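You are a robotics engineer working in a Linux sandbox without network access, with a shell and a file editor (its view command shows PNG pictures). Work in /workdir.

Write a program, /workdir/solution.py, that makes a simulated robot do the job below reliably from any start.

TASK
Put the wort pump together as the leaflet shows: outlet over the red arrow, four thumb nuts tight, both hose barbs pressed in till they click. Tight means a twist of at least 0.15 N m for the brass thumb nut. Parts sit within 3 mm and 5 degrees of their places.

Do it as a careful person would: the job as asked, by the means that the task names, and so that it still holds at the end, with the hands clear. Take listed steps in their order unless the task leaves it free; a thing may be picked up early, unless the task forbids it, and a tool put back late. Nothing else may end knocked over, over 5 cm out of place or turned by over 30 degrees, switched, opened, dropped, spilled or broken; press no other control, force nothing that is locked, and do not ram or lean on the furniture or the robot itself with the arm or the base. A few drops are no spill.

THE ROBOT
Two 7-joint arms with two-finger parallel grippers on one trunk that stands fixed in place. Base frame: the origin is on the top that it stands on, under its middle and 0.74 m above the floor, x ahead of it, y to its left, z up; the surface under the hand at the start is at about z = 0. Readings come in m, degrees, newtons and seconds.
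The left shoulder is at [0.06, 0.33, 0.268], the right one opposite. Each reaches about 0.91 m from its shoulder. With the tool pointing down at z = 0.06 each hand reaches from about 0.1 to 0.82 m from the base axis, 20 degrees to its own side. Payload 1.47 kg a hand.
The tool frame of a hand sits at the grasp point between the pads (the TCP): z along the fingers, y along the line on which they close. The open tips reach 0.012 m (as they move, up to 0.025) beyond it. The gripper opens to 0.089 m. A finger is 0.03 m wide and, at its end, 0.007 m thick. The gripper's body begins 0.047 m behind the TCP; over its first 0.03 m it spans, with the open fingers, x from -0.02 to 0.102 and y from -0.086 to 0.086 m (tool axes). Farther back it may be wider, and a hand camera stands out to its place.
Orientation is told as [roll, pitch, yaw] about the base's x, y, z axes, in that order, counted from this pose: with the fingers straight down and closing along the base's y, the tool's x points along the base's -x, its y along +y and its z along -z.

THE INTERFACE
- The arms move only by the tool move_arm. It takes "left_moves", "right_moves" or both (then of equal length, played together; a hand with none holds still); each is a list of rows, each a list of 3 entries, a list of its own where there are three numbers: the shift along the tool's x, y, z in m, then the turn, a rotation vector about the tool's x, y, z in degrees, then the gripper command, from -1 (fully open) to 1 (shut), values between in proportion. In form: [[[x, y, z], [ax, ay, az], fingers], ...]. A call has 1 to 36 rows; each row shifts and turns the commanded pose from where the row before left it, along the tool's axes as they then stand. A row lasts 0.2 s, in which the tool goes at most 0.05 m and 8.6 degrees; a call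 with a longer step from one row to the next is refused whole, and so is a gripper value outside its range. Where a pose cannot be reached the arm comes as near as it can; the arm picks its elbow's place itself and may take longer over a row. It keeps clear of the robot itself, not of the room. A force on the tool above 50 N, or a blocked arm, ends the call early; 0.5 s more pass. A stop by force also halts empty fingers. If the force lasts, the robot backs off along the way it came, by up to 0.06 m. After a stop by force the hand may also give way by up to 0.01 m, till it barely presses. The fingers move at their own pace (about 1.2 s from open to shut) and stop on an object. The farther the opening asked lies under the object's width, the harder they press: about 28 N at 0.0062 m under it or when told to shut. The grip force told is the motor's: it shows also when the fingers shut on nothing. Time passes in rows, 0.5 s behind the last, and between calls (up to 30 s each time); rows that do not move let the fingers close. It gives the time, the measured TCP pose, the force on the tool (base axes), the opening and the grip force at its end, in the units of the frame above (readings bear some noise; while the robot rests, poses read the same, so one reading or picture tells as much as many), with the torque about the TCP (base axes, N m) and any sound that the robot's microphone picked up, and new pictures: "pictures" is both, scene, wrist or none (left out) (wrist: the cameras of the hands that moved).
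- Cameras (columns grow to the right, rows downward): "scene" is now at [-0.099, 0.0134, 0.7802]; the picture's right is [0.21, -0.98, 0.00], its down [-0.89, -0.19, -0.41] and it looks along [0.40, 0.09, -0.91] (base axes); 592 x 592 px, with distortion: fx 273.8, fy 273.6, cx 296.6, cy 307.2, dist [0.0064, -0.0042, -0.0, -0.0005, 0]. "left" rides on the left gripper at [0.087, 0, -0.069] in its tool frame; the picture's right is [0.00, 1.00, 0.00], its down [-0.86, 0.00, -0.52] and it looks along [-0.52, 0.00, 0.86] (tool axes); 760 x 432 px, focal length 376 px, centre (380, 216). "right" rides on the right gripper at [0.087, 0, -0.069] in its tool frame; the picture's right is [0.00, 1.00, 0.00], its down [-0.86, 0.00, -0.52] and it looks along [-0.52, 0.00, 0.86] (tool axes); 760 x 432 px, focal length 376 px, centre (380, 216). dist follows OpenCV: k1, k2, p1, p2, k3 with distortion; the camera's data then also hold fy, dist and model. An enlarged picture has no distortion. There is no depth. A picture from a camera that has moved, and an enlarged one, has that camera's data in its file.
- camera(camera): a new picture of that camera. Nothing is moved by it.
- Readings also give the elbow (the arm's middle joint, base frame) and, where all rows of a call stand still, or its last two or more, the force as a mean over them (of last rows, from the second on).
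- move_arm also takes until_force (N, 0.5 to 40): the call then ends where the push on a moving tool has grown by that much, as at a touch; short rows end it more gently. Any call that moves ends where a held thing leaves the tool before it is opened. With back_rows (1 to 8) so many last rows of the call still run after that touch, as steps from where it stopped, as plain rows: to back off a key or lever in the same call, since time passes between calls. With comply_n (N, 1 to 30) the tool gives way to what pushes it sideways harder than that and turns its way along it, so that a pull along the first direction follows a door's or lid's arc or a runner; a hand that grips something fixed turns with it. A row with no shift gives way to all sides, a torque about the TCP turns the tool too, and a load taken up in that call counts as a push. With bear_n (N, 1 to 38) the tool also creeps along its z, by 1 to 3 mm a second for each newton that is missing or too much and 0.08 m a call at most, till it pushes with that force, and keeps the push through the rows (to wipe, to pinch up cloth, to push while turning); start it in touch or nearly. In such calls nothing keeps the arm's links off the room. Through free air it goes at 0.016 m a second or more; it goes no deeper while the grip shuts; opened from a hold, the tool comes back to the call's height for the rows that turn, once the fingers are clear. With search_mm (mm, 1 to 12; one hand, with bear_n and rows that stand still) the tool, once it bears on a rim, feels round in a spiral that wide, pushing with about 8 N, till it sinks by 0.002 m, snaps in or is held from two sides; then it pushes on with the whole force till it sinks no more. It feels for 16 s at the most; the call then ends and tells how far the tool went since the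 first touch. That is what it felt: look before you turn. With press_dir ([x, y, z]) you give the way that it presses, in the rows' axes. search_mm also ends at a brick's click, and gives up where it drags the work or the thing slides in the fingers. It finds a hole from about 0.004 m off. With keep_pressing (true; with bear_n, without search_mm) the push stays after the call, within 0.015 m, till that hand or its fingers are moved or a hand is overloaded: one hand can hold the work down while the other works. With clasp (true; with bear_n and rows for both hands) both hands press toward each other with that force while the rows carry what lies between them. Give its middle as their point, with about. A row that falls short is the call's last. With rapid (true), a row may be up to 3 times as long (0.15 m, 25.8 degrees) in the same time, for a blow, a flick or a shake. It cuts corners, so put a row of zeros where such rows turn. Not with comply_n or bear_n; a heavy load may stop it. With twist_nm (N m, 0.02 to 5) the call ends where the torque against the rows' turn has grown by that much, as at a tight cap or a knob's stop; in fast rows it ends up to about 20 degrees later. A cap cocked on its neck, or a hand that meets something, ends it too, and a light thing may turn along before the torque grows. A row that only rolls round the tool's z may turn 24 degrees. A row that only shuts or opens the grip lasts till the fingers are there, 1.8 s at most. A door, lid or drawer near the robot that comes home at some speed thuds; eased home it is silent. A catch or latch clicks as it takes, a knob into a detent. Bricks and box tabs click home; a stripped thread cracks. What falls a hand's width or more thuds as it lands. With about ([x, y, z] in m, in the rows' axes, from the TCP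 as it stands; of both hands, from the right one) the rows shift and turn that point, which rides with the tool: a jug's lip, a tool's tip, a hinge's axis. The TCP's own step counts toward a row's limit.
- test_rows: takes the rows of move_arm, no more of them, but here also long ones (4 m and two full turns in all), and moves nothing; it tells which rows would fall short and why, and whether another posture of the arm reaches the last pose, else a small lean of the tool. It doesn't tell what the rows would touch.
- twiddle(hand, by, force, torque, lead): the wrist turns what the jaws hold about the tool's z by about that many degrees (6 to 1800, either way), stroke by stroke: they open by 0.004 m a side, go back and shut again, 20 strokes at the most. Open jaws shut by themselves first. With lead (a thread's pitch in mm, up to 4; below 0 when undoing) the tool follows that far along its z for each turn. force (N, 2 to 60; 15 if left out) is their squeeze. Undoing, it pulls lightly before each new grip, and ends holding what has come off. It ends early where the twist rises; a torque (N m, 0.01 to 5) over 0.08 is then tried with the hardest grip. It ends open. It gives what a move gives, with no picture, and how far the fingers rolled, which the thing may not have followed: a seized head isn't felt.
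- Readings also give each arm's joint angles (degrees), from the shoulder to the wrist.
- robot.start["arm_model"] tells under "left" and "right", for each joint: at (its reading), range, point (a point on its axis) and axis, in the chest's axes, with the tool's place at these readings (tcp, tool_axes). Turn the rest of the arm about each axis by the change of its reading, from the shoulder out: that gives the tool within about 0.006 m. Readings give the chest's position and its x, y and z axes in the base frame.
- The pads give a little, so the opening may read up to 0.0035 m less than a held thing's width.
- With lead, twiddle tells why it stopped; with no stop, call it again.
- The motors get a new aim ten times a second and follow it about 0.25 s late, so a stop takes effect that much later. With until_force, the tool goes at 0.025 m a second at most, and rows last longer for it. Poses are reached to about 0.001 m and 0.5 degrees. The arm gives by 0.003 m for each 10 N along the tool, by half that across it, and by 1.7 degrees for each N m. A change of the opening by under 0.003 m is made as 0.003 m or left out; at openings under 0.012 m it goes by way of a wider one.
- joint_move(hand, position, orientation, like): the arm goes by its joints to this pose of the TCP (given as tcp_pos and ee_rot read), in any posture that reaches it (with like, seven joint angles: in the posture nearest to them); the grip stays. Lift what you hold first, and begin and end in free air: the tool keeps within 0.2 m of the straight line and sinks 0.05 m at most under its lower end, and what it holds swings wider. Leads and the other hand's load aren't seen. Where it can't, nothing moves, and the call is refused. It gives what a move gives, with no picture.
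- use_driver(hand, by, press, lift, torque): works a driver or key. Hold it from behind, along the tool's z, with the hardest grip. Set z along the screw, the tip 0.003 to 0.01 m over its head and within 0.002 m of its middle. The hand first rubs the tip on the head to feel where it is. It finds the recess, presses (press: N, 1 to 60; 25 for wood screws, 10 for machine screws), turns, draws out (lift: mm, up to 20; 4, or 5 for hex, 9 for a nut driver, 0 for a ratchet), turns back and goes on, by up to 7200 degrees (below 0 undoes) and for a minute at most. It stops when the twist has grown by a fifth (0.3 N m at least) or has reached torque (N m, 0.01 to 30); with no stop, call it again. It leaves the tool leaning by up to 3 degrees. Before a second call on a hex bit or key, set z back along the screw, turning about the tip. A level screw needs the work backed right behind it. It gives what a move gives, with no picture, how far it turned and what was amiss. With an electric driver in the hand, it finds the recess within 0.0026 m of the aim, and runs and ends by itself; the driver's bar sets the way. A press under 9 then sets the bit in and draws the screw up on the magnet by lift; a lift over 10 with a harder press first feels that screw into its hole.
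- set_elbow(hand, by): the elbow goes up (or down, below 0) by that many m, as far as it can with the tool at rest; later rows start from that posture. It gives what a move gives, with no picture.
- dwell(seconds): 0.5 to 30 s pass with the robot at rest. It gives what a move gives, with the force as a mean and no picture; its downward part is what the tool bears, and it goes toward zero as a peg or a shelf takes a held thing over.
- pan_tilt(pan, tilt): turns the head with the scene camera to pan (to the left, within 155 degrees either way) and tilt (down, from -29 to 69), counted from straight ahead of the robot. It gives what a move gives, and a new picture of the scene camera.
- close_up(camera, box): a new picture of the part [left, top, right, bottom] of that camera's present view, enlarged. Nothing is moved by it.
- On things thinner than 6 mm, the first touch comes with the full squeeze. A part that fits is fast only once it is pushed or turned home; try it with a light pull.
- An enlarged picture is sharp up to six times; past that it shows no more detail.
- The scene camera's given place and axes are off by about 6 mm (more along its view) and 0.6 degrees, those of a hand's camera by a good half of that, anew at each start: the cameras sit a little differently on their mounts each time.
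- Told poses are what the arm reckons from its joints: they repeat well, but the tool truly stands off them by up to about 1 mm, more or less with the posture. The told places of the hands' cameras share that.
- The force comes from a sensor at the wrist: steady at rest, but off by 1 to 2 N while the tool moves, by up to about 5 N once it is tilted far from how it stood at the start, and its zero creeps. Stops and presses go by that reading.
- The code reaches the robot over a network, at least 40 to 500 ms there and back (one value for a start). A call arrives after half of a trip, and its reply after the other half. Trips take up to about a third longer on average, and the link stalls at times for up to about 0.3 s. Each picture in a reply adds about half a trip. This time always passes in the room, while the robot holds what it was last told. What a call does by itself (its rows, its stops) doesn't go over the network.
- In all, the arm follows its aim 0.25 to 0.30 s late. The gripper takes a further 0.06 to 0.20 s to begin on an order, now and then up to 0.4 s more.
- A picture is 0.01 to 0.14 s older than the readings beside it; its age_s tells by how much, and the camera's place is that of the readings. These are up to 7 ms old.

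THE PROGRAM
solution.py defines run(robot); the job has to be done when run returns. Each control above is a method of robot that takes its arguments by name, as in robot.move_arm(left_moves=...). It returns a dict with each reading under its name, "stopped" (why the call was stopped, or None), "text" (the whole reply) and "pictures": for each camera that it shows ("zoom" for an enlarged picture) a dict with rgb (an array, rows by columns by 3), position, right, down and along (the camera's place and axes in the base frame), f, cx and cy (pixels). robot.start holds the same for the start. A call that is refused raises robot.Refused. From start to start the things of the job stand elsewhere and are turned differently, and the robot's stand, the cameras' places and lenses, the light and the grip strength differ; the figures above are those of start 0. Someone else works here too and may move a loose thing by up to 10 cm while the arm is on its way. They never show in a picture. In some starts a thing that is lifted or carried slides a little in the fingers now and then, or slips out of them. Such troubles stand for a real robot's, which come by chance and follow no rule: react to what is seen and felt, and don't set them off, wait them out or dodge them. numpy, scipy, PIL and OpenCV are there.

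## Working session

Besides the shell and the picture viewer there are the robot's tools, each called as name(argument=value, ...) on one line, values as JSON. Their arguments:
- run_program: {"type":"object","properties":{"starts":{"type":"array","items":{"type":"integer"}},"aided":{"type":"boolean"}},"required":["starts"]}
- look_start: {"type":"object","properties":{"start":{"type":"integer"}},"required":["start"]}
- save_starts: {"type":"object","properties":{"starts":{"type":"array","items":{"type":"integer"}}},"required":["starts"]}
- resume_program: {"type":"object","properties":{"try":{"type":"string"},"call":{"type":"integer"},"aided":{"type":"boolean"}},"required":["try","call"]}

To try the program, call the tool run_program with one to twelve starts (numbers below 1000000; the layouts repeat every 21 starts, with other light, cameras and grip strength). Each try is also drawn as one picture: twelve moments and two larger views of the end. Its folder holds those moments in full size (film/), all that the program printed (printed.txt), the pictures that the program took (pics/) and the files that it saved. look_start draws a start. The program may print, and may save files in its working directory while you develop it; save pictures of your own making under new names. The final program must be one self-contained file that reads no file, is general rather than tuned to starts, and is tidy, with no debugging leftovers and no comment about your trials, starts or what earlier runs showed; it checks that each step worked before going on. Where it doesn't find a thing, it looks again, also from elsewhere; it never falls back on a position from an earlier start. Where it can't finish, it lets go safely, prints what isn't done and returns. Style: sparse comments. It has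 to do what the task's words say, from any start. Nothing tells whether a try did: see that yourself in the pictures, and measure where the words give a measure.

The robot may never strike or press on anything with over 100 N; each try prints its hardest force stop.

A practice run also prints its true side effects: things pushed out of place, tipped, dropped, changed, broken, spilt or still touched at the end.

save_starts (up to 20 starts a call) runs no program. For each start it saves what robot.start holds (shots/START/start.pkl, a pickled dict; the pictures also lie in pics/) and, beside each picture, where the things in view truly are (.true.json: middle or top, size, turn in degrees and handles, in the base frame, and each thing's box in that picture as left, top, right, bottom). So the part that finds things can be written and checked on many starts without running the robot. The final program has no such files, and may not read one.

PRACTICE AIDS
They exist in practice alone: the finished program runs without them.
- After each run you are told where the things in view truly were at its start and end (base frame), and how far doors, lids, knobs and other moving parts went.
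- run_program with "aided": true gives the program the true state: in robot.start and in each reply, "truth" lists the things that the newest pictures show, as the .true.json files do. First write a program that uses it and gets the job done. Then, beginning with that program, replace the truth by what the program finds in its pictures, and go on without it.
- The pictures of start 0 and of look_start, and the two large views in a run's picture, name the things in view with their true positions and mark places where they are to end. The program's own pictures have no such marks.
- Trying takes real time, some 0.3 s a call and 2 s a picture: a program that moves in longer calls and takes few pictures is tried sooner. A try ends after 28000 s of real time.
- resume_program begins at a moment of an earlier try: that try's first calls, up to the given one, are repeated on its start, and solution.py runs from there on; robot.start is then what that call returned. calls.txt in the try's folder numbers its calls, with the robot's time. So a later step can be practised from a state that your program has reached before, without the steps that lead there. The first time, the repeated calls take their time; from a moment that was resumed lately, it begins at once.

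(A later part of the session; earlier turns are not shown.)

```bash
cd /workdir; cat src/50_rig.py src/60_world.py
```

```text
# ---------------------------------------------------------------- the robot

SWIVELS = (0, -35, 35)


class Setback(Exception):
    """A step did not work; it may be tried again."""


def grip_for(opening):
    return float(np.interp(opening, (0, 0.0079, 0.022, 0.0446, 0.067, FULL_OPEN), (1, 0.8, 0.5, 0, -0.5, -1)))


class Hand:
    def __init__(self, name, start):
        self.name = name
        self.arm = Arm(start["arm_model"][name], np.array(start["chest position"]))
        self.focal = start["pictures"][name]["f"]
        self.picture_size = np.array(start["pictures"][name]["rgb"].shape[1::-1])
        self.aim = None
        self.opening = FULL_OPEN
        self.mount = np.eye(4)
        self.calibrated = False
        self.load = None
        self.hold = None


class Rig:
    """Motion and cameras, with the obstacles that are known so far."""

    def __init__(self, robot):
        self.robot, self.state = robot, robot.start
        self.hands = [Hand(name, robot.start) for name in HANDS]
        for hand in self.hands:
            hand.aim = self.pose(hand)
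        self.room, self.parts = [], []
        self.variety, self.random = 0.0, np.random.default_rng(0)

    def call(self, control, **arguments):
        reply = getattr(self.robot, control)(**arguments)
        if "left_tcp_pos" in reply:
            self.state = reply
        return reply

    def read(self, hand, what):
        return np.array(self.state[f"{hand.name}_{what}"], float)

    def pose(self, hand):
        R = Rotation.from_euler("xyz", self.read(hand, "ee_rot"), degrees=True).as_matrix()
        return frame(R @ FINGERS_DOWN, self.read(hand, "tcp_pos"))

    def joints(self, hand):
        return self.read(hand, "joint angles")

    def width(self, hand):
        return float(self.read(hand, "width"))

    def other(self, hand):
        return self.hands[hand is self.hands[0]]

    def solids(self, exact=None):
        """All obstacles, with a margin around the loose parts except the one named exact."""
        near = [s for part in self.parts for s in part.solids(0.002 * (part.seat is None and part is not exact))]
        return self.room + CAMERA_MAST + near

    def balls(self, hand):
        """The hand as it is now, with what it holds."""
        balls = hand_balls(max(self.width(hand), hand.opening))
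        if hand.load:
            shape = hand.load.shape
            middle = apply(hand.hold.T, shape.middle)
            balls = np.vstack([balls, [*middle, np.hypot(1.6 * shape.radius, shape.height / 2)]])
        return balls

    def body(self, hand, q=None):
        return arm_balls(hand.arm, self.joints(hand)[None] if q is None else q, self.balls(hand))

    # ---- moves

    def play(self, hand, rows, goal, **options):
        """Run rows that lead to the goal frame."""
        reply = self.call("move_arm", **{hand.name + "_moves": rows}, **options)
        now = self.pose(hand)
        lost = np.linalg.norm(now[:3, 3] - goal[:3, 3]) > 0.0025 or angle_between(now, goal) > 1.2
        hand.aim = now if reply["stopped"] or lost or "bear_n" in options else goal
        return reply

    def line(self, hand, goal=None, opening=None, step=0.035, **options):
        """Move the tool straight to the goal frame."""
        goal = hand.aim if goal is None else goal
        hand.opening = hand.opening if opening is None else min(opening, FULL_OPEN)
        shift = goal[:3, 3] - hand.aim[:3, 3]
        spin = Rotation.from_matrix(goal[:3, :3] @ hand.aim[:3, :3].T).as_rotvec()
        count = int(np.clip(np.ceil(max(np.linalg.norm(shift) / step, np.degrees(np.linalg.norm(spin)) / 7)), 1, 36))
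        rows = []
        for i in range(count):
            R = Rotation.from_rotvec(spin * i / count).as_matrix() @ hand.aim[:3, :3]
            rows.append([(R.T @ shift / count).tolist(), np.degrees(R.T @ spin / count).tolist(), grip_for(hand.opening)])
        return self.play(hand, rows, goal, **options)

    def glide(self, hand, goal, step):
        """A move in which nothing should be touched."""
        reply = self.line(hand, goal, step=step, until_force=7)
        if reply["stopped"] or np.linalg.norm(self.pose(hand)[:3, 3] - goal[:3, 3]) > 0.004:
            raise Setback(f"the {hand.name} hand did not get where it should: {reply['stopped']}")

    def rise(self, hand):
        self.line(hand, shifted(hand.aim, 0.04 * UP), step=0.01)
        self.line(hand, shifted(hand.aim, 0.03 * UP))

    def gaps(self, hand):
        """A function that gives the least gap around the whole arm for each posture."""
        balls, solids = self.balls(hand), self.solids() + [CLUTTER]
        other = self.body(self.other(hand))
        return lambda q: np.minimum(*arm_gaps(hand.arm, q, balls, solids, other))

    def swing(self, hand, q, splits=2):
        start = self.joints(hand)
        T = hand.arm.forward(q)[2][0]
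        angles = Rotation.from_matrix(T[:3, :3] @ FINGERS_DOWN).as_euler("xyz", degrees=True)
        try:
            reply = self.call("joint_move", hand=hand.name, position=T[:3, 3].tolist(),
                              orientation=angles.tolist(), like=q.tolist())
        except self.robot.Refused as why:
            if not splits:
                raise Setback(f"the {hand.name} arm refused a move: {why}")
            self.swing(hand, (start + q) / 2, splits - 1)
            return self.swing(hand, q, splits - 1)
        hand.aim = self.pose(hand) if reply["stopped"] else T
        if reply["stopped"]:
            raise Setback(f"the {hand.name} arm stopped: {reply['stopped']}")

    def travel(self, hand, q, then=()):
        """Go to a posture by way of free air, with the other arm out of the way of it and of those after it."""
        self.make_way(hand, [*np.linspace(self.joints(hand), q, 6)[1:], *then])
        self.follow(hand, q)

    def follow(self, hand, q):
        if np.abs(q - self.joints(hand)).max() < 1:
            return
        route = find_route(hand.arm, self.joints(hand), q, self.gaps(hand))
        if route is None:
            raise Setback(f"no free way for the {hand.name} arm")
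        for stop in route:
            start = self.joints(hand)
            for posture in np.linspace(start, stop, int(np.abs((stop - start)[:6]).max() // 70) + 2)[1:]:
                self.swing(hand, posture)

    def rests(self, hand):
        """Folded postures high above the bench, turned to various sides, that keep clear of the room."""
        q = np.array([(hand.arm.sense * turned, -45, 0, 115, 0, 110, 0) for turned in range(-120, 121, 15)], float)
        q[:, 6] = np.clip(self.joints(hand)[6], -120, 120)
        centres, radii = self.body(hand, q)
        return q[gap_to_solids(centres[:, 6:], radii[6:], self.room + CAMERA_MAST) > 0.035]

    def park(self, hand):
        rests = self.rests(hand)
        self.follow(hand, rests[np.argmin(np.abs(rests[:, 0]))])

    def make_way(self, hand, postures):
        """Turn the idle arm away, if it is too near to these postures of the working one."""
        idle = self.other(hand)
        centres, radii = self.body(hand, np.array(postures))
        options = np.vstack([self.joints(idle), self.rests(idle)])
        bodies, other_radii = self.body(idle, options)
        gaps = np.array([gap_between(centres, radii, b[None, 5:], other_radii[5:]).min() for b in bodies])
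        if gaps[0] > min(0.09, gaps.max() - 0.005):
            return
        present = gap_between(bodies, other_radii, *self.body(hand))
        merit = np.minimum(gaps, 0.12) - 1e-4 * np.abs(options[:, 0]) - (present < 0.02)
        self.follow(idle, options[1 + np.argmax(merit[1:])])

    def leeway(self, hand, q, balls, solids):
        """For each posture the room around the links, that around the hand, and the degrees left to the joints."""
        centres, radii = self.body(self.other(hand))
        column = centres[:, :5], radii[:5] + (0, 0, 0, 0.02, 0.04)
        slack = np.c_[q - hand.arm.low, hand.arm.high - q, q[:, 3] - 18].min(1)
        return (*arm_gaps(hand.arm, q, balls, solids, column), slack)

    def reach(self, hand, tools, balls, rise=0.0, back=0.0, exact=None):
        """For each tool frame, the merit of the best way to it, and the postures at that way's start and end.

        The way comes along the tool for the length back, and then straight down by rise."""
        tools, arm = np.asarray(tools), hand.arm
        merits, ways = np.full(len(tools), -np.inf), np.zeros((len(tools), 2, 7))
        solids = self.solids(exact) + [TABLE]
        above = frame(p=UP * rise) @ tools
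        behind = above @ frame(p=(0, 0, -back))
        free = np.linalg.norm(tools[:, :2, 3] - arm.base[:2], axis=1) < 1.0
        for stage in (tools, above, (above + behind) / 2):
            free &= gap_to_solids(placed_balls(stage, balls), balls[:, 3], solids) > 0
        index, upper = arm.postures(behind[free], SWIVELS) if free.any() else ([], None)
        if not len(index):
            return merits, ways
        index = np.flatnonzero(free)[index]
        lower, reached = arm.solve(tools[index], upper)
        links, fingers, slack = np.min([self.leeway(hand, q, balls, solids) for q in (upper, lower)], 0)
        merit = (10 * np.minimum(links, 0.04) + 30 * np.minimum(fingers, 0.008) + 0.012 * np.minimum(slack, 20)
                 - 0.002 * np.abs(upper[:, 2]) - 0.0006 * np.abs(upper - self.joints(hand)).max(1)
                 + self.variety * self.random.uniform(-1, 1, len(upper)))
        for k in np.flatnonzero(reached & (links > 0.006) & (fingers > -0.0003) & (slack > 4)):
            if merit[k] > merits[index[k]]:
                merits[index[k]], ways[index[k]] = merit[k], (upper[k], lower[k])
        return merits, ways

    # ---- cameras

    def blockers(self, hand=None):
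        """What may stand between the bench and a hand's camera, or the head's."""
        things = self.room + CAMERA_MAST[:-1]
        for each in self.hands:
            centres, radii = self.body(each)
            count = 6 if each is hand else len(radii)
            things.append(Balls(centres[0, :count], radii[:count]))
        if hand:
            things += finger_solids(self.pose(hand), self.width(hand))
        return things

    def viewpoints(self, hand, target, distance, leans):
        """Ways to aim a hand's camera at a point, with nothing in between: merits, postures, tool frames."""
        tools = np.array([frame(R, target - R @ (CAMERA_AT + distance * CAMERA_LOOK))
                          for lean in leans for R in (tool_axes(yaw, lean) for yaw in range(0, 360, 15))])
        merits, ways = self.reach(hand, tools, self.balls(hand) + (0, 0, 0, 0.012))
        blockers = self.room + CAMERA_MAST[:-1]
        good = [k for k in np.flatnonzero(np.isfinite(merits))
                if not hidden(blockers, apply(tools[k], CAMERA_AT), target[None])[0]]
        return merits[good], ways[good, 0], tools[good]

    def look(self, hand, at=None, span=None):
        """A picture from a hand's camera, enlarged to show about span metres around a point if one is given."""
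        if at is None:
            picture = self.call("camera", camera=hand.name)["pictures"][hand.name]
            return View(picture, hand.mount, self.blockers(hand))
        size, across = hand.picture_size, np.array([0, 1.0, 0])
        camera = frame(np.c_[across, np.cross(CAMERA_LOOK, across), CAMERA_LOOK], CAMERA_AT)
        x, y, z = apply(inverse(self.pose(hand) @ camera @ hand.mount), at)
        z = max(z, 0.03)
        half = size / 2 / np.clip(size[1] * z / hand.focal / span, 1, 6)
        middle = np.clip(size / 2 + hand.focal * np.array([x, y]) / z, half, size - half)
        crop = [int(round(v)) for v in (*(middle - half), *(middle + half))]
        return View(self.call("close_up", camera=hand.name, box=crop)["pictures"]["zoom"], hand.mount,
                    self.blockers(hand))

    def look_from_head(self, whole, at, span):
        half = min(whole.size[0] / 2, span / 2 * whole.scale(at))
        middle = np.clip(whole.project(at), half, whole.size - half)
        crop = [int(round(v)) for v in (*(middle - half), *(middle + half))]
        return View(self.call("close_up", camera="scene", box=crop)["pictures"]["zoom"], blockers=self.blockers())

    def map_room(self, view):
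        self.bench = find_bench(view)
        self.leaflet = find_leaflet(view, self.bench)
        depth, half = BENCH[0], BENCH[1] / 2
        wall = box((0, -3, -1), (1, 3, 2), 0.018)
        beside = [box((-depth, s * (half + 0.35) - 0.3, -1), (0, s * (half + 0.35) + 0.3, 0.24)) for s in (1, -1)]
        sheet = box((0, -LEAFLET_WIDTH / 2, -0.01), (0.1, LEAFLET_WIDTH / 2, LEAFLET_SLANT), 0.009)
        self.room = [s.at(self.bench) for s in [wall] + beside] + [sheet.at(self.leaflet)]


# ---------------------------------------------------------------- what lies where

COUNTS = {"housing": 1, "shaft": 1, "washer": 2, "impeller": 1, "seal": 1, "sleeve": 4, "cover": 1, "nut": 4,
          "red barb": 1, "blue barb": 1}
LABEL = np.array([(x, y, 0.008) for x in np.linspace(0.048, 0.07, 8) for y in np.linspace(-0.02, 0.02, 12)])


def level(T, z=0.0):
    return frame(yawed(heading(T[:3, 0])), (T[0, 3], T[1, 3], z))


class World(Rig):
    """Keeps track of the parts."""

    def __init__(self, robot):
        super().__init__(robot)
        self.motor = self.board = None
        self.arrow_seen = False
        self.mishaps, self.stale, self.hint = False, False, None
        self.doubt = 0.03

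    @property
    def fitted(self):
        return [part for part in self.parts if part.seat is not None and part is not self.motor]

    def loose(self, kind):
        return sorted((p for p in self.parts if p.kind == kind and p.seat is None), key=lambda p: -p.score)

    def move_motor(self, T):
        for part in [self.motor] + self.fitted:
            part.T = T @ part.seat

    def note(self, view, hand=None):
        """Take in the loose parts that a view shows, and forget those that it shows to be gone."""
        known = [p for p in [self.motor, self.board] + self.fitted if p]
        kinds = [k for k, n in COUNTS.items() if sum(p.kind == k for p in self.fitted) < n]
        seen = detect(view, kinds, self.bench, known, self.mishaps)
        view = view.behind(s for p in known for s in p.solids(0.003))
        for part in seen:
            part.score *= 1.3 if hand else 1
        for old in [p for p in self.parts if p not in known]:
            twin = min(seen, key=lambda p: np.linalg.norm(p.middle - old.middle), default=None)
            same = twin and twin.kind == old.kind
            near = max(0.018, 0.7 * max(2 * old.shape.radius, old.shape.height)) if same else 0.014
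            if twin and np.linalg.norm(twin.middle - old.middle) < near:
                if twin.score > (0.6 if hand else 1) * old.score:
                    old.kind, old.shape, old.T, old.score = twin.kind, twin.shape, twin.T, twin.score
                seen.remove(twin)
            elif (hand and view.contains(view.project(old.middle), 40) and view.outline(old.shape, old.T)[3] > 0.9
                  and align(view, old.shape, old.T, 0.012)[0] < LOOKS[old.kind][2]):
                self.parts.remove(old)
        self.parts += seen
        for kind, count in COUNTS.items():
            ranked = self.loose(kind)
            wanted = count - sum(p.kind == kind for p in self.fitted)
            self.parts = [p for p in self.parts if p not in ranked[wanted:] or p.score > 0.7 * ranked[0].score]
        self.unseen &= ~view.shows(self.spots, 25)

    def find_large(self, whole, kind):
        pixels = [p for mask in colour_masks(whole)[LOOKS[kind][0]] for p in blobs_of(whole, mask, 0.05)]
        for spot in [s for s in whole.hit(np.reshape(pixels, (-1, 2)), 0.03) if on_bench(self.bench, s)][:3]:
            found = detect(self.look_from_head(whole, spot, 0.42), [kind], self.bench)
            if found:
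                return found[0]
        return None

    def overview(self, swivel=0):
        """Fold the arms away and take a picture of the bench with the head's camera."""
        for hand in self.hands:
            self.park(hand)
        pan = heading(apply(self.bench, (-0.45, 0, 0)) - self.robot.start["pictures"]["scene"]["position"])
        return View(self.call("pan_tilt", pan=pan + swivel, tilt=60)["pictures"]["scene"])

    def scan(self, whole):
        for x in (-0.22, -0.62):
            for y in (0.36, 0, -0.36):
                self.note(self.look_from_head(whole, apply(self.bench, (x, y, 0)), 0.5))

    def survey(self):
        self.map_room(View(self.robot.start["pictures"]["scene"]))
        self.room.append(box((-1, -1, 0), (1, 1, 0.15)))
        for swivel in (0, 15, -15):
            whole = self.overview(swivel)
            self.map_room(whole)
            self.motor = self.motor or self.find_large(whole, "motor")
            self.board = self.board or self.find_large(whole, "board")
            if self.motor and self.board:
                break
        else:
            raise Setback("the motor or the parts board is not to be seen")
        self.motor.seat = np.eye(4)
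        self.parts = [self.motor, self.board]
        grid = np.mgrid[-BENCH[0] + 0.02:-0.02:0.025, -BENCH[1] / 2 + 0.02:BENCH[1] / 2:0.025, 0.012:1]
        spots = apply(self.bench, grid.reshape(3, -1).T)
        room = gap_to_solids(spots[:, None], np.zeros(1), self.room + CAMERA_MAST + self.motor.solids())
        self.spots = spots[(room > 0.005) & np.all([np.linalg.norm(spots - h.arm.base, axis=1) > 0.07
                                                    for h in self.hands], 0)]
        self.spots[self.board.solids()[0].distance(self.spots) < 0, 2] += BOARD_TOP
        self.unseen = np.ones(len(self.spots), bool)
        self.scan(whole)

    def resurvey(self):
        """Look over the bench again, since something is not where it was."""
        whole = self.overview(self.random.uniform(-8, 8))
        view, stack = self.look_from_head(whole, self.motor.middle, 0.42), Stack(self.fitted)
        match, T = max((align(view, stack, level(self.motor.T) @ frame(yawed(yaw)), 0.13)
                        for yaw in range(-42, 43, 6)), key=lambda trial: trial[0])
        T = fit(view, stack, T, yaw_spread(self.motor.shape, T), reach=0.004)[1]
        dbg("resurvey", round(match, 2), (T - self.motor.T)[:3, 3].round(3), round(angle_between(T, self.motor.T), 1))
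        if match > 0.25 and (np.linalg.norm((T - self.motor.T)[:3, 3]) > 0.015 or angle_between(T, self.motor.T) > 4):
            self.move_motor(T)
        board = self.find_large(whole, "board")
        if board and np.linalg.norm(board.middle - self.board.middle) > 0.012:
            self.parts = [p for p in self.parts if self.board.solids()[0].distance(p.middle * (1, 1, 0)) > 0]
            self.board = board
            self.parts.append(board)
        self.scan(whole)
        self.stale, self.doubt = False, 0.03

    def calibrate(self, hand):
        """Find how the hand's camera sits on its mount, from views of the motor from several sides."""
        target = apply(self.motor.T, (0, 0, 0.075))
        merits, postures, tools = self.viewpoints(hand, target, 0.25, (0, 30))
        if len(tools) < 4:
            raise Setback(f"the {hand.name} camera cannot look at the motor")
        chosen = [int(np.argmax(merits))]
        while len(chosen) < 4:
            apart = np.array([[angle_between(T, tools[k]) for k in chosen] for T in tools]).min(1)
            chosen.append(int(np.argmax(apart + 120 * merits)))
        views, guesses, stack = [], [], Stack(self.fitted)
        hand.mount = np.eye(4)
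        for k in sorted(chosen, key=lambda k: postures[k, 6]):
            self.travel(hand, postures[k])
            views.append(self.look(hand, target, 0.21))
            guesses.append(self.match_pump(views[-1], 0.03))
        base = level(np.mean(guesses, 0))

        def motor(x):
            return nudged(base, x[6:])

        def place(x):
            return [v.T @ inverse(nudged(np.eye(4), x[:6])) @ inverse(v.T) @ motor(x) for v in views]

        spread = np.array([0.004] * 3 + [0.4] * 3 + [0.01, 0.01, 0.0004, 0.05, 0.05, 2])
        corners = box((-0.05, -0.05, 0.01), (0.05, 0.05, 0.11)).corners()
        start = least_squares(lambda x: np.r_[np.concatenate(
            [(apply(T, corners) - apply(G, corners)).ravel() / 0.001 for T, G in zip(place(x * spread), guesses)]), x],
            np.zeros(12)).x * spread
        x, share = adjust(stack, views, place, spread, (4, 3, 2.5, 2, 2), start=start)
        if share < 0.35:
            raise Setback(f"the {hand.name} camera's views of the motor do not agree")
        hand.mount = nudged(np.eye(4), x[:6])
        self.move_motor(motor(x))
        if not self.arrow_seen:
            self.find_arrow(views, place(x))
        hand.calibrated = True

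    def find_arrow(self, views, frames):
        """Turn the motor's frame so that its x points to the red label."""
        red = np.zeros(2)
        for view, T in zip(views, frames):
            mask = colour_masks(view)["red"][0]
            for side in (0, 1):
                pixels = view.project(apply(T, LABEL @ yawed(180 * side)))
                u, v = np.round(pixels[view.contains(pixels)]).astype(int).T
                red[side] += mask[v, u].sum()
        if red.max() < 15 + 4 * red.min():
            raise Setback("the red arrow is not to be seen")
        self.arrow_seen = True
        self.move_motor(self.motor.T @ frame(yawed(180 * np.argmax(red))))

    def match_pump(self, view, reach):
        """The motor's frame as this view shows it."""
        stack = Stack(self.fitted)
        start = level(self.motor.T)
        match, T = align(view, stack, start, reach)
        share, T = fit(view, stack, T, (0.003, 0.003, 0.002, 0.25, 0.25, 1.5), reach=0.002)
        dbg("pump", round(match, 2), round(share, 2), ((T - self.motor.T)[:3, 3] * 1000).round(1), round(angle_between(T, self.motor.T), 2))
        keep(view, stack, T, "pump")
        if share < 0.3 or match < 0.2:
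            self.stale = True
            raise Setback("the pump is not where it was")
        return T

    def search(self, kind):
        """Look with the hands' cameras where no camera has seen yet; the next search looks everywhere."""
        while self.unseen.any() and not self.loose(kind):
            spots = self.spots[self.unseen]
            crowd = (np.linalg.norm(spots[:, None] - spots, axis=2) < 0.08).sum(1)
            away = np.linalg.norm(spots - (self.motor.T[:3, 3] if self.hint is None else self.hint), axis=1)
            target = spots[np.argmax((self.hint is None) * 0.005 * crowd - away)]
            dbg("inspect", kind, target.round(2), self.unseen.sum())
            self.unseen &= np.linalg.norm(self.spots - target, axis=1) > 0.04
            self.inspect(target, spots)
        if not self.loose(kind):
            self.unseen[:], self.mishaps = True, True
            raise Setback(f"no {kind} is to be seen")

    def inspect(self, target, spots):
        """Look at a point from where most of the spots near it show."""
        near = spots[np.linalg.norm(spots - target, axis=1) < 0.13]
        blockers = self.room + CAMERA_MAST[:-1] + [s for p in (self.motor, self.board) for s in p.solids(0.005)]
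        for hand in self.hands:
            centres, radii = self.body(hand)
            blockers.append(Balls(centres[0, :5], radii[:5]))
        options = []
        for hand in self.hands:
            for merit, q, tool in zip(*self.viewpoints(hand, target, 0.3, (0, 15, 30, 50))):
                shown = ~hidden(blockers, apply(tool, CAMERA_AT), np.vstack([target, near]))
                if shown[0]:
                    options.append((shown.mean() + 0.3 * merit + 0.1 * hand.calibrated, hand, q))
        if options:
            _, hand, q = max(options, key=lambda option: option[0])
            self.travel(hand, q)
            self.note(self.look(hand), hand)
```

```bash
cd /workdir; cat src/70_plan.py src/80_handle.py
```

```text
# ---------------------------------------------------------------- choosing a grasp

# kind: width where it is gripped, height of the finger tips on it, how far above its seat it may be let go
GRIPS = {
    "housing": (0.058, 0.030, 0.0),
    "shaft": (0.008, 0.037, 0.004),
    "washer": (0.022, 0.001, 0.037),
    "impeller": (0.040, 0.010, 0.03),
    "seal": (0.0087, 0.003, 0.005),
    "sleeve": (0.014, 0.004, 0.018),
    "cover": (0.024, 0.011, 0.0),
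    "nut": (0.0224, 0.005, 0.001),
    "red barb": (0.022, 0.0135, 0.005),
    "blue barb": (0.022, 0.0135, 0.005),
}
PAD = 0.015
SEAL_WALL, SHAFT_TIP = 0.0246, 0.117
PICK_BACK, SEAT_RISE = 0.05, 0.075
PICK_PLAY, SEAT_PLAY = 0.010, 0.005
NUT_OPEN, NUT_TIPS = 0.031, 0.127


@dataclass
class Hold:
    """How a part sits in the jaws: its frame in the tool's."""
    T: np.ndarray
    width: float
    cost: float = 0.0
    failures: int = 0

    @property
    def lean(self):
        return float(np.degrees(np.arccos(np.clip(-self.T[2, 2], -1, 1))))


@dataclass
class Way:
    """A way for a hand to come down on a part, or with one."""
    hand: Hand
    hold: Hold
    tool: np.ndarray
    postures: np.ndarray
    merit: float
    drop: float = 0.0


def tool_over(yaw, lean, width, beside, height):
    """A tool frame whose pads have their lowest corner at this height and this far beside the z axis."""
    R, side = tool_axes(yaw, lean), 1 if lean >= 0 else -1
    return frame(R, yawed(yaw) @ (side * beside, 0, height) - R @ (-side * PAD, 0, tip_reach(width)))


def upright_holds(part):
    width, tips, _ = GRIPS[part.kind]
    yaws = {"housing": (0, 15, -15, 180, 165, 195), "cover": (0, 22, 45, 68)}.get(part.kind, (0,))
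    for lean in (0, 12, -12, 25, 40, 55, 70):
        beside = max(PAD - 0.0004 * abs(lean), 0.004) * np.cos(np.radians(lean))
        for yaw in yaws:
            tool = tool_over(yaw, lean, width, beside, max(tips, 0.0018 - part.T[2, 3]))
            if part.kind != "seal":
                yield Hold(inverse(tool), width, 0.012 * abs(lean))
            elif lean == 0:
                yield from (Hold(inverse(shifted(tool, (0, side, 0))), width) for side in (SEAL_WALL, -SEAL_WALL))


def lying_holds(part):
    """Holds across a part that lies on its side, and from end to end."""
    width, tips, _ = GRIPS[part.kind]
    radius, length = LOOKS[part.kind][4], part.shape.height
    rest = frame(ON_SIDE, radius * UP)
    for yaw, lean, cost in [(0, a, 0.008 * abs(a - 55)) for a in (55, 45, 65, 30, 15, 0, -12)] + [
            (180, a, 0.46 + 0.02 * abs(a)) for a in (0, -12, 15, 30, 50)]:
        slope = np.radians(abs(lean) + 0.01)
        gentle = min(2 * PAD * np.cos(slope), (radius - 0.002) / np.tan(slope))
        toward_foot = gentle if (yaw == 0) == (lean >= 0) else (radius - 0.002) * np.tan(slope)
        for slide in (0, 0.004, -0.01):
            tool = shifted(tool_over(yaw, lean, width, 0, 0.002), (tips + slide + toward_foot, 0, 0))
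            yield Hold(inverse(tool) @ rest, width, cost + 30 * abs(slide))
    for yaw, lean in [(y, a) for y in (90, -90) for a in (0, -12, 15, 30, 50)] if length > 0.03 else []:
        tool = shifted(tool_over(yaw, lean, length, PAD - 0.00028 * abs(lean), 0.002), (length / 2, 0, 0))
        yield Hold(inverse(tool) @ rest, length, 0.8)


def holds_on(part):
    return list(upright_holds(part) if part.upright else lying_holds(part))


def lift_for(part):
    """How far a part has to rise to come free."""
    return 0.03 if part.kind == "shaft" and part.upright else 0.018


def spins(kind, T):
    """Frames in which a part looks and rests just as in this one."""
    if T[2, 2] > 0.9:
        return [T @ frame(yawed(a)) for a in range(0, 360, SHAPES[kind].symmetry or 15)]
    return [T] + [T @ frame(turn((1, 0, 0), 180), UP * SHAPES[kind].height)] * (kind in ("sleeve", "shaft"))


class Planner(World):
    def ways_to_take(self, hand, part, hold):
        """Ways to take the part with this hold, the best first."""
        tools = [T @ inverse(hold.T) for T in spins(part.kind, part.T)]
        balls = hand_balls(hold.width + PICK_PLAY, hold.width)
        merits, postures = self.reach(hand, tools, balls, lift_for(part), PICK_BACK, part)
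        return [Way(hand, hold, tools[k], postures[k], merits[k] - hold.cost)
                for k in np.argsort(-merits) if np.isfinite(merits[k])]

    def ways_to_put(self, hand, kind, hold, place, drop=0.0):
        """Ways to bring a part with this hold to a place, or as near above it as the fingers can go."""
        balls = hand_balls(hold.width + SEAT_PLAY, hold.width)
        tools = np.array([T @ inverse(hold.T) for T in spins(kind, place)])
        drops, solids = np.zeros(len(tools)), self.solids() + [TABLE]
        while drops.max() < drop - 1e-6:
            tight = gap_to_solids(placed_balls(tools, balls), balls[:, 3], solids) < 0.0008
            if not tight.any():
                break
            tools[tight, 2, 3] += 0.001
            drops += 0.001 * tight
        merits, postures = self.reach(hand, tools, balls, SEAT_RISE - drops.min())
        merits -= 25 * (drops - drops.min())
        return [Way(hand, hold, tools[k], postures[k], merits[k], drops[k])
                for k in np.argsort(-merits) if np.isfinite(merits[k])]

    def ways_to_seat(self, hand, kind, hold, seat):
        if hold.width != GRIPS[kind][0] or hold.lean > 95:
            return []
        drop = min(GRIPS[kind][2], SHAFT_TIP - 0.002 - seat[2, 3] if kind == "washer" else 1)
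        return self.ways_to_put(hand, kind, hold, self.motor.T @ seat, drop)

    def direct_plan(self, part, seat, known):
        """The best way to take a part so that the same hand can seat it; known keeps the ways to seat it."""
        best = None
        for hold in sorted(holds_on(part), key=lambda hold: hold.cost):
            for hand in self.hands if best is None or best.merit < 1.7 - hold.cost else []:
                key = hand.name, hold.T.round(4).tobytes()
                ways = self.ways_to_take(hand, part, hold) if known.get(key, True) else []
                if ways and key not in known:
                    known[key] = self.ways_to_seat(hand, part.kind, hold, seat)
                if ways and known[key]:
                    ways[0].merit += known[key][0].merit - 0.15 * (not hand.calibrated)
                    best = ways[0] if best is None or ways[0].merit > best.merit else best
        return best

    def free_spots(self, part):
        """Places on the bench with room for the part, well apart, the handiest for both arms first."""
        spots = self.spots[~self.unseen] * (1, 1, 0)
        room = gap_to_solids(spots[:, None] + 0.01 * UP, np.zeros(1), self.solids())
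        reaches = np.array([np.linalg.norm(spots - hand.arm.base, axis=1) for hand in self.hands])
        inner = np.abs(apply(inverse(self.bench), spots)[:, :2] + (BENCH[0] / 2, 0)) < np.array(BENCH) / 2 - 0.08
        merit = (3 * np.minimum(room, 0.08) - np.abs(reaches - 0.45).max(0)
                 - 0.5 * np.linalg.norm(spots - self.motor.T[:3, 3], axis=1))
        chosen = []
        for k in np.argsort(-merit):
            if (len(chosen) < 12 and inner[k].all() and room[k] > 1.8 * part.shape.radius + 0.02
                    and all(np.linalg.norm(spots[k] - spot) > 0.07 for spot in chosen)):
                chosen.append(spots[k])
        return chosen

    def layovers(self, part, spot):
        """Frames in which the part can be set down on a spot."""
        if part.kind == "shaft" or "barb" in part.kind:
            R, z, yaws = ON_SIDE, LOOKS[part.kind][4], 360
        else:
            R, z, yaws = np.eye(3), 0, part.shape.symmetry
        middle = R @ part.shape.middle * (1, 1, 0)
        return [frame(yawed(yaw) @ R, spot + z * UP - yawed(yaw) @ middle) for yaw in range(0, max(yaws, 1), 45)]

    def relay_plan(self, part, seat, known):
        """A way to take a part, and a place to set it down from which it can be seated."""
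        takes, best = [], None
        for hand in self.hands:
            ways = [way for hold in holds_on(part) for way in self.ways_to_take(hand, part, hold)[:1]]
            takes += sorted(ways, key=lambda way: -way.merit)[:3]
        for tried, spot in enumerate(self.free_spots(part) if takes else []):
            for place in self.layovers(part, spot):
                puts = [(way.merit + put.merit, way) for way in takes
                        for put in self.ways_to_put(way.hand, part.kind, way.hold, place, 0.006)[:1]]
                onward = self.direct_plan(Part(part.kind, place), seat, known) if puts else None
                if onward:
                    merit, way = max(puts, key=lambda put: put[0])
                    if best is None or merit + onward.merit > best[0]:
                        best = merit + onward.merit, way, place
            if best and tried:
                break
        return best and best[1:]

    def ways_from_above(self, hand, point, balls):
        """Ways to bring the upright tool down to a point."""
        tools = [frame(tool_axes(yaw), point) for yaw in range(0, 360, 15)]
        merits, postures = self.reach(hand, tools, balls, SEAT_RISE)
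        return [Way(hand, None, tools[k], postures[k], merits[k] - 0.3 * (not hand.calibrated))
                for k in np.flatnonzero(np.isfinite(merits))]

    def screwing_plan(self, nut):
        """The way to a nut from which the hand can roll farthest, with the postures of that roll, 12 degrees apart."""
        balls = hand_balls(NUT_OPEN, GRIPS["nut"][0])
        balls[:3, 3] += 0.008
        point = apply(self.motor.T, (*nut.seat[:2, 3], NUT_TIPS + tip_reach(GRIPS["nut"][0])))
        options, solids = [], self.solids() + [TABLE]
        for hand in self.hands:
            ways = self.ways_from_above(hand, point, balls)
            sweep, free = [np.array([way.postures[1] for way in ways])], []
            for roll in range(12, 265, 12) if ways else ():
                q, reached = hand.arm.solve(np.array([way.tool for way in ways]) @ frame(yawed(roll)), sweep[-1])
                links, fingers, slack = self.leeway(hand, q, balls, solids)
                sweep.append(q)
                free.append(reached & (links > 0.015) & (fingers > 0) & (slack > 10))
            for k, way in enumerate(ways):
                steps = np.cumprod(np.array(free)[:, k]).sum() // 2 * 2
                way.postures = np.vstack([way.postures[0], np.array(sweep)[:steps + 1, k]])
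                options += [(way.merit + 0.06 * steps, way, 12 * steps)] * int(steps >= 4)
        if not options:
            raise Setback("no room to turn the nut")
        return max(options, key=lambda option: option[0])[1:]

    def pressing_plan(self, barb):
        point = apply(barb.T, (0, 0, barb.shape.height + 0.005 + tip_reach(0)))
        ways = [way for hand in self.hands for way in self.ways_from_above(hand, point, hand_balls(0))]
        if not ways:
            raise Setback(f"no way to press on the {barb.kind}")
        return max(ways, key=lambda way: way.merit)


# ---------------------------------------------------------------- taking and placing

def nearest_turn(kind, place, hold, tool):
    """The tool frame nearest to this one that puts the held part in its place."""
    now = inverse(place) @ tool @ hold.T
    yaw = np.degrees(np.arctan2(now[1, 0] - now[0, 1], now[0, 0] + now[1, 1]))
    symmetry = SHAPES[kind].symmetry
    yaw = symmetry * round(yaw / symmetry) if symmetry else yaw
    return place @ frame(yawed(yaw)) @ inverse(hold.T)


def likeliest_shift(shift, ray, radius):
    """One picture tells depth poorly: put a seen shift, along its line of sight, where it is likeliest."""
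    depth = shift @ ray
    across = shift - depth * ray
    slid = np.linalg.norm(across) > 0.0013
    weights = np.array([1, 1, 0.04 if slid else 1]) / 0.0007 ** 2
    trust = (radius / 2e-5) ** 2
    depth = (trust * depth - weights @ (across * ray)) / (trust + weights @ ray ** 2)
    return (across + depth * ray) * (1 if slid else 0.6)


class Handler(Planner):
    def measure(self, hand, part):
        """Find a loose part closely, in an enlarged picture."""
        shape = part.shape
        view = self.look(hand, part.middle, 1.3 * max(2.9 * shape.radius, shape.height) + 0.016)
        view = view.behind(s for other in self.parts if other is not part for s in other.solids())
        match, T = align(view, shape, part.T, 0.007)
        share, T = fit(view, shape, T, yaw_spread(shape, T), reach=0.002)
        dbg("measure", part.kind, round(match, 2), round(share, 2), T[:3, 3].round(4), round(heading(T[:3, 0]), 1))
        keep(view, shape, T, "measure")
        if share < 0.35:
            part.score *= 0.5
            raise Setback(f"the {part.kind} does not look as it should")
        part.T = T

    def take(self, part, way):
        hand, hold = way.hand, way.hold
        self.travel(hand, way.postures[0], way.postures[1:])
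        self.note(self.look(hand), hand)
        if part not in self.parts or np.linalg.norm(part.middle - apply(way.tool @ hold.T, part.shape.middle)) > 0.03:
            self.stale, self.hint = True, part.middle
            self.unseen |= np.linalg.norm(self.spots - part.middle, axis=1) < 0.15
            raise Setback(f"the {part.kind} is no longer there")
        self.line(hand, opening=hold.width + PICK_PLAY)
        self.measure(hand, part)
        ways = [w for w in self.ways_to_take(hand, part, hold) if angle_between(w.tool, way.tool) < 20]
        if not ways:
            raise Setback(f"the {part.kind} lies otherwise than it seemed")
        tool = min(ways, key=lambda w: angle_between(w.tool, way.tool)).tool
        above = shifted(tool, lift_for(part) * UP)
        self.line(hand, above @ frame(p=(0, 0, -0.6 * PICK_BACK)))
        try:
            self.glide(hand, above, 0.005)
            self.glide(hand, tool, 0.004)
            self.line(hand, opening=0)
            if not self.holds(hand, hold.width):
                self.line(hand, opening=hold.width + PICK_PLAY)
                raise Setback(f"the jaws did not close on the {part.kind}")
            self.parts.remove(part)
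            offset = (inverse(self.pose(hand)) @ tool)[:3, 3] * (1, 0, 1)
            hand.load, hand.hold = part, Hold(shifted(hold.T, offset), hold.width)
        finally:
            self.line(hand, above, step=0.008)
            self.line(hand, above @ frame(p=(0, 0, -PICK_BACK)), step=0.02)
        self.check_load(hand)

    def holds(self, hand, width):
        return width - 0.0048 < self.width(hand) < width + 0.002

    def check_load(self, hand):
        """Make sure that the hand still holds its part; if not, the part has to be looked for."""
        if self.holds(hand, hand.hold.width):
            return
        kind, hand.load, hand.hold = hand.load.kind, None, None
        self.mishaps, self.stale, self.hint = True, True, self.pose(hand)[:3, 3] * (1, 1, 0)
        self.unseen |= np.linalg.norm(self.spots - self.hint, axis=1) < 0.25
        raise Setback(f"the {kind} has left the {hand.name} hand")

    def measure_load(self, hand):
        """Find how the part sits in the jaws, and tell whether it has moved there."""
        shape, tool, middle = hand.load.shape, self.pose(hand), hand.load.shape.middle
        T, axes = tool @ hand.hold.T, tool[:3, :3]
        view = self.look(hand, apply(T, middle), 1.25 * max(2.9 * shape.radius, shape.height) + 0.014)
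        starts = [align(view, shape, nudged(T, np.array([0, 0, 0, 0, tilt, 0]), axes, middle), 0.009, tool[:3, 0])
                  for tilt in (0, 5, -5, 10, -10, 16, -16, 23, -23)]
        spin = 1.5 * bool(shape.symmetry)
        level_share, straight = fit(view, shape, starts[0][1], (0.002, 0.0005, 0.002, 0, 0, spin), axes, 0.002)
        share, tilted = fit(view, shape, max(starts, key=lambda start: start[0])[1],
                            (0.002, 0.0005, 0.002, 0.4, 2.5, spin), axes, 0.002)
        seen = straight if level_share > 0.8 * share else tilted
        shift = apply(seen, middle) - apply(T, middle)
        likeliest = likeliest_shift(shift, unit(apply(seen, middle) - view.eye), shape.radius)
        dbg("in hand", hand.load.kind, round(level_share, 2), round(share, 2), "shift", (axes.T @ shift * 1000).round(1), (axes.T @ likeliest * 1000).round(1), "turn", *[(axes.T @ Rotation.from_matrix(X[:3, :3] @ T[:3, :3].T).as_rotvec(degrees=True)).round(1) for X in (seen, tilted)])
        keep(view, shape, seen, "load")
        if max(level_share, share) < 0.3:
            hand.hold.failures += 1
            raise Setback(f"the {hand.load.kind} does not show in the jaws as it should")
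        hand.hold.T = inverse(tool) @ shifted(seen, likeliest - shift)
        return np.linalg.norm(likeliest) > 0.002 or angle_between(seen, T) > 3

    def pump_in_view(self, hand):
        towards = apply(inverse(self.pose(hand)) @ self.motor.T, (0, 0, 0.11)) - CAMERA_AT
        return unit(towards) @ CAMERA_LOOK > np.cos(np.radians(24))

    def sight_pump(self, hand):
        """Find the pump closely, as this hand reckons places in its present posture."""
        view = self.look(hand, apply(self.motor.T, (0, 0, 0.1)), 0.15)
        if hand.load:
            view = view.behind(Part(hand.load.kind, self.pose(hand) @ hand.hold.T).solids(0.002))
        self.move_motor(self.match_pump(view, self.doubt))
        self.doubt = 0.012

    def let_go(self, hand, place):
        """Open the jaws a little and rise clear of the part."""
        part, width = hand.load, hand.hold.width
        part.T, part.score, hand.load, hand.hold = place, 1.0, None, None
        self.line(hand, opening=width + SEAT_PLAY)
        self.rise(hand)
        return part

    def set_down(self, hand, places):
        """Put the held part on the first of these places that the hand can get to."""
        for place in places:
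            for way in self.ways_to_put(hand, hand.load.kind, hand.hold, place, 0.008)[:1]:
                self.travel(hand, way.postures[0], way.postures[1:])
                self.check_load(hand)
                self.line(hand, shifted(way.tool, 0.025 * UP))
                self.line(hand, shifted(way.tool, -0.0005 * UP), step=0.0025, until_force=4)
                return self.parts.append(self.let_go(hand, place))
        raise Setback(f"no way to set the {hand.load.kind} down")

    def put_aside(self, hand):
        self.set_down(hand, [T for spot in self.free_spots(hand.load) for T in self.layovers(hand.load, spot)])
```

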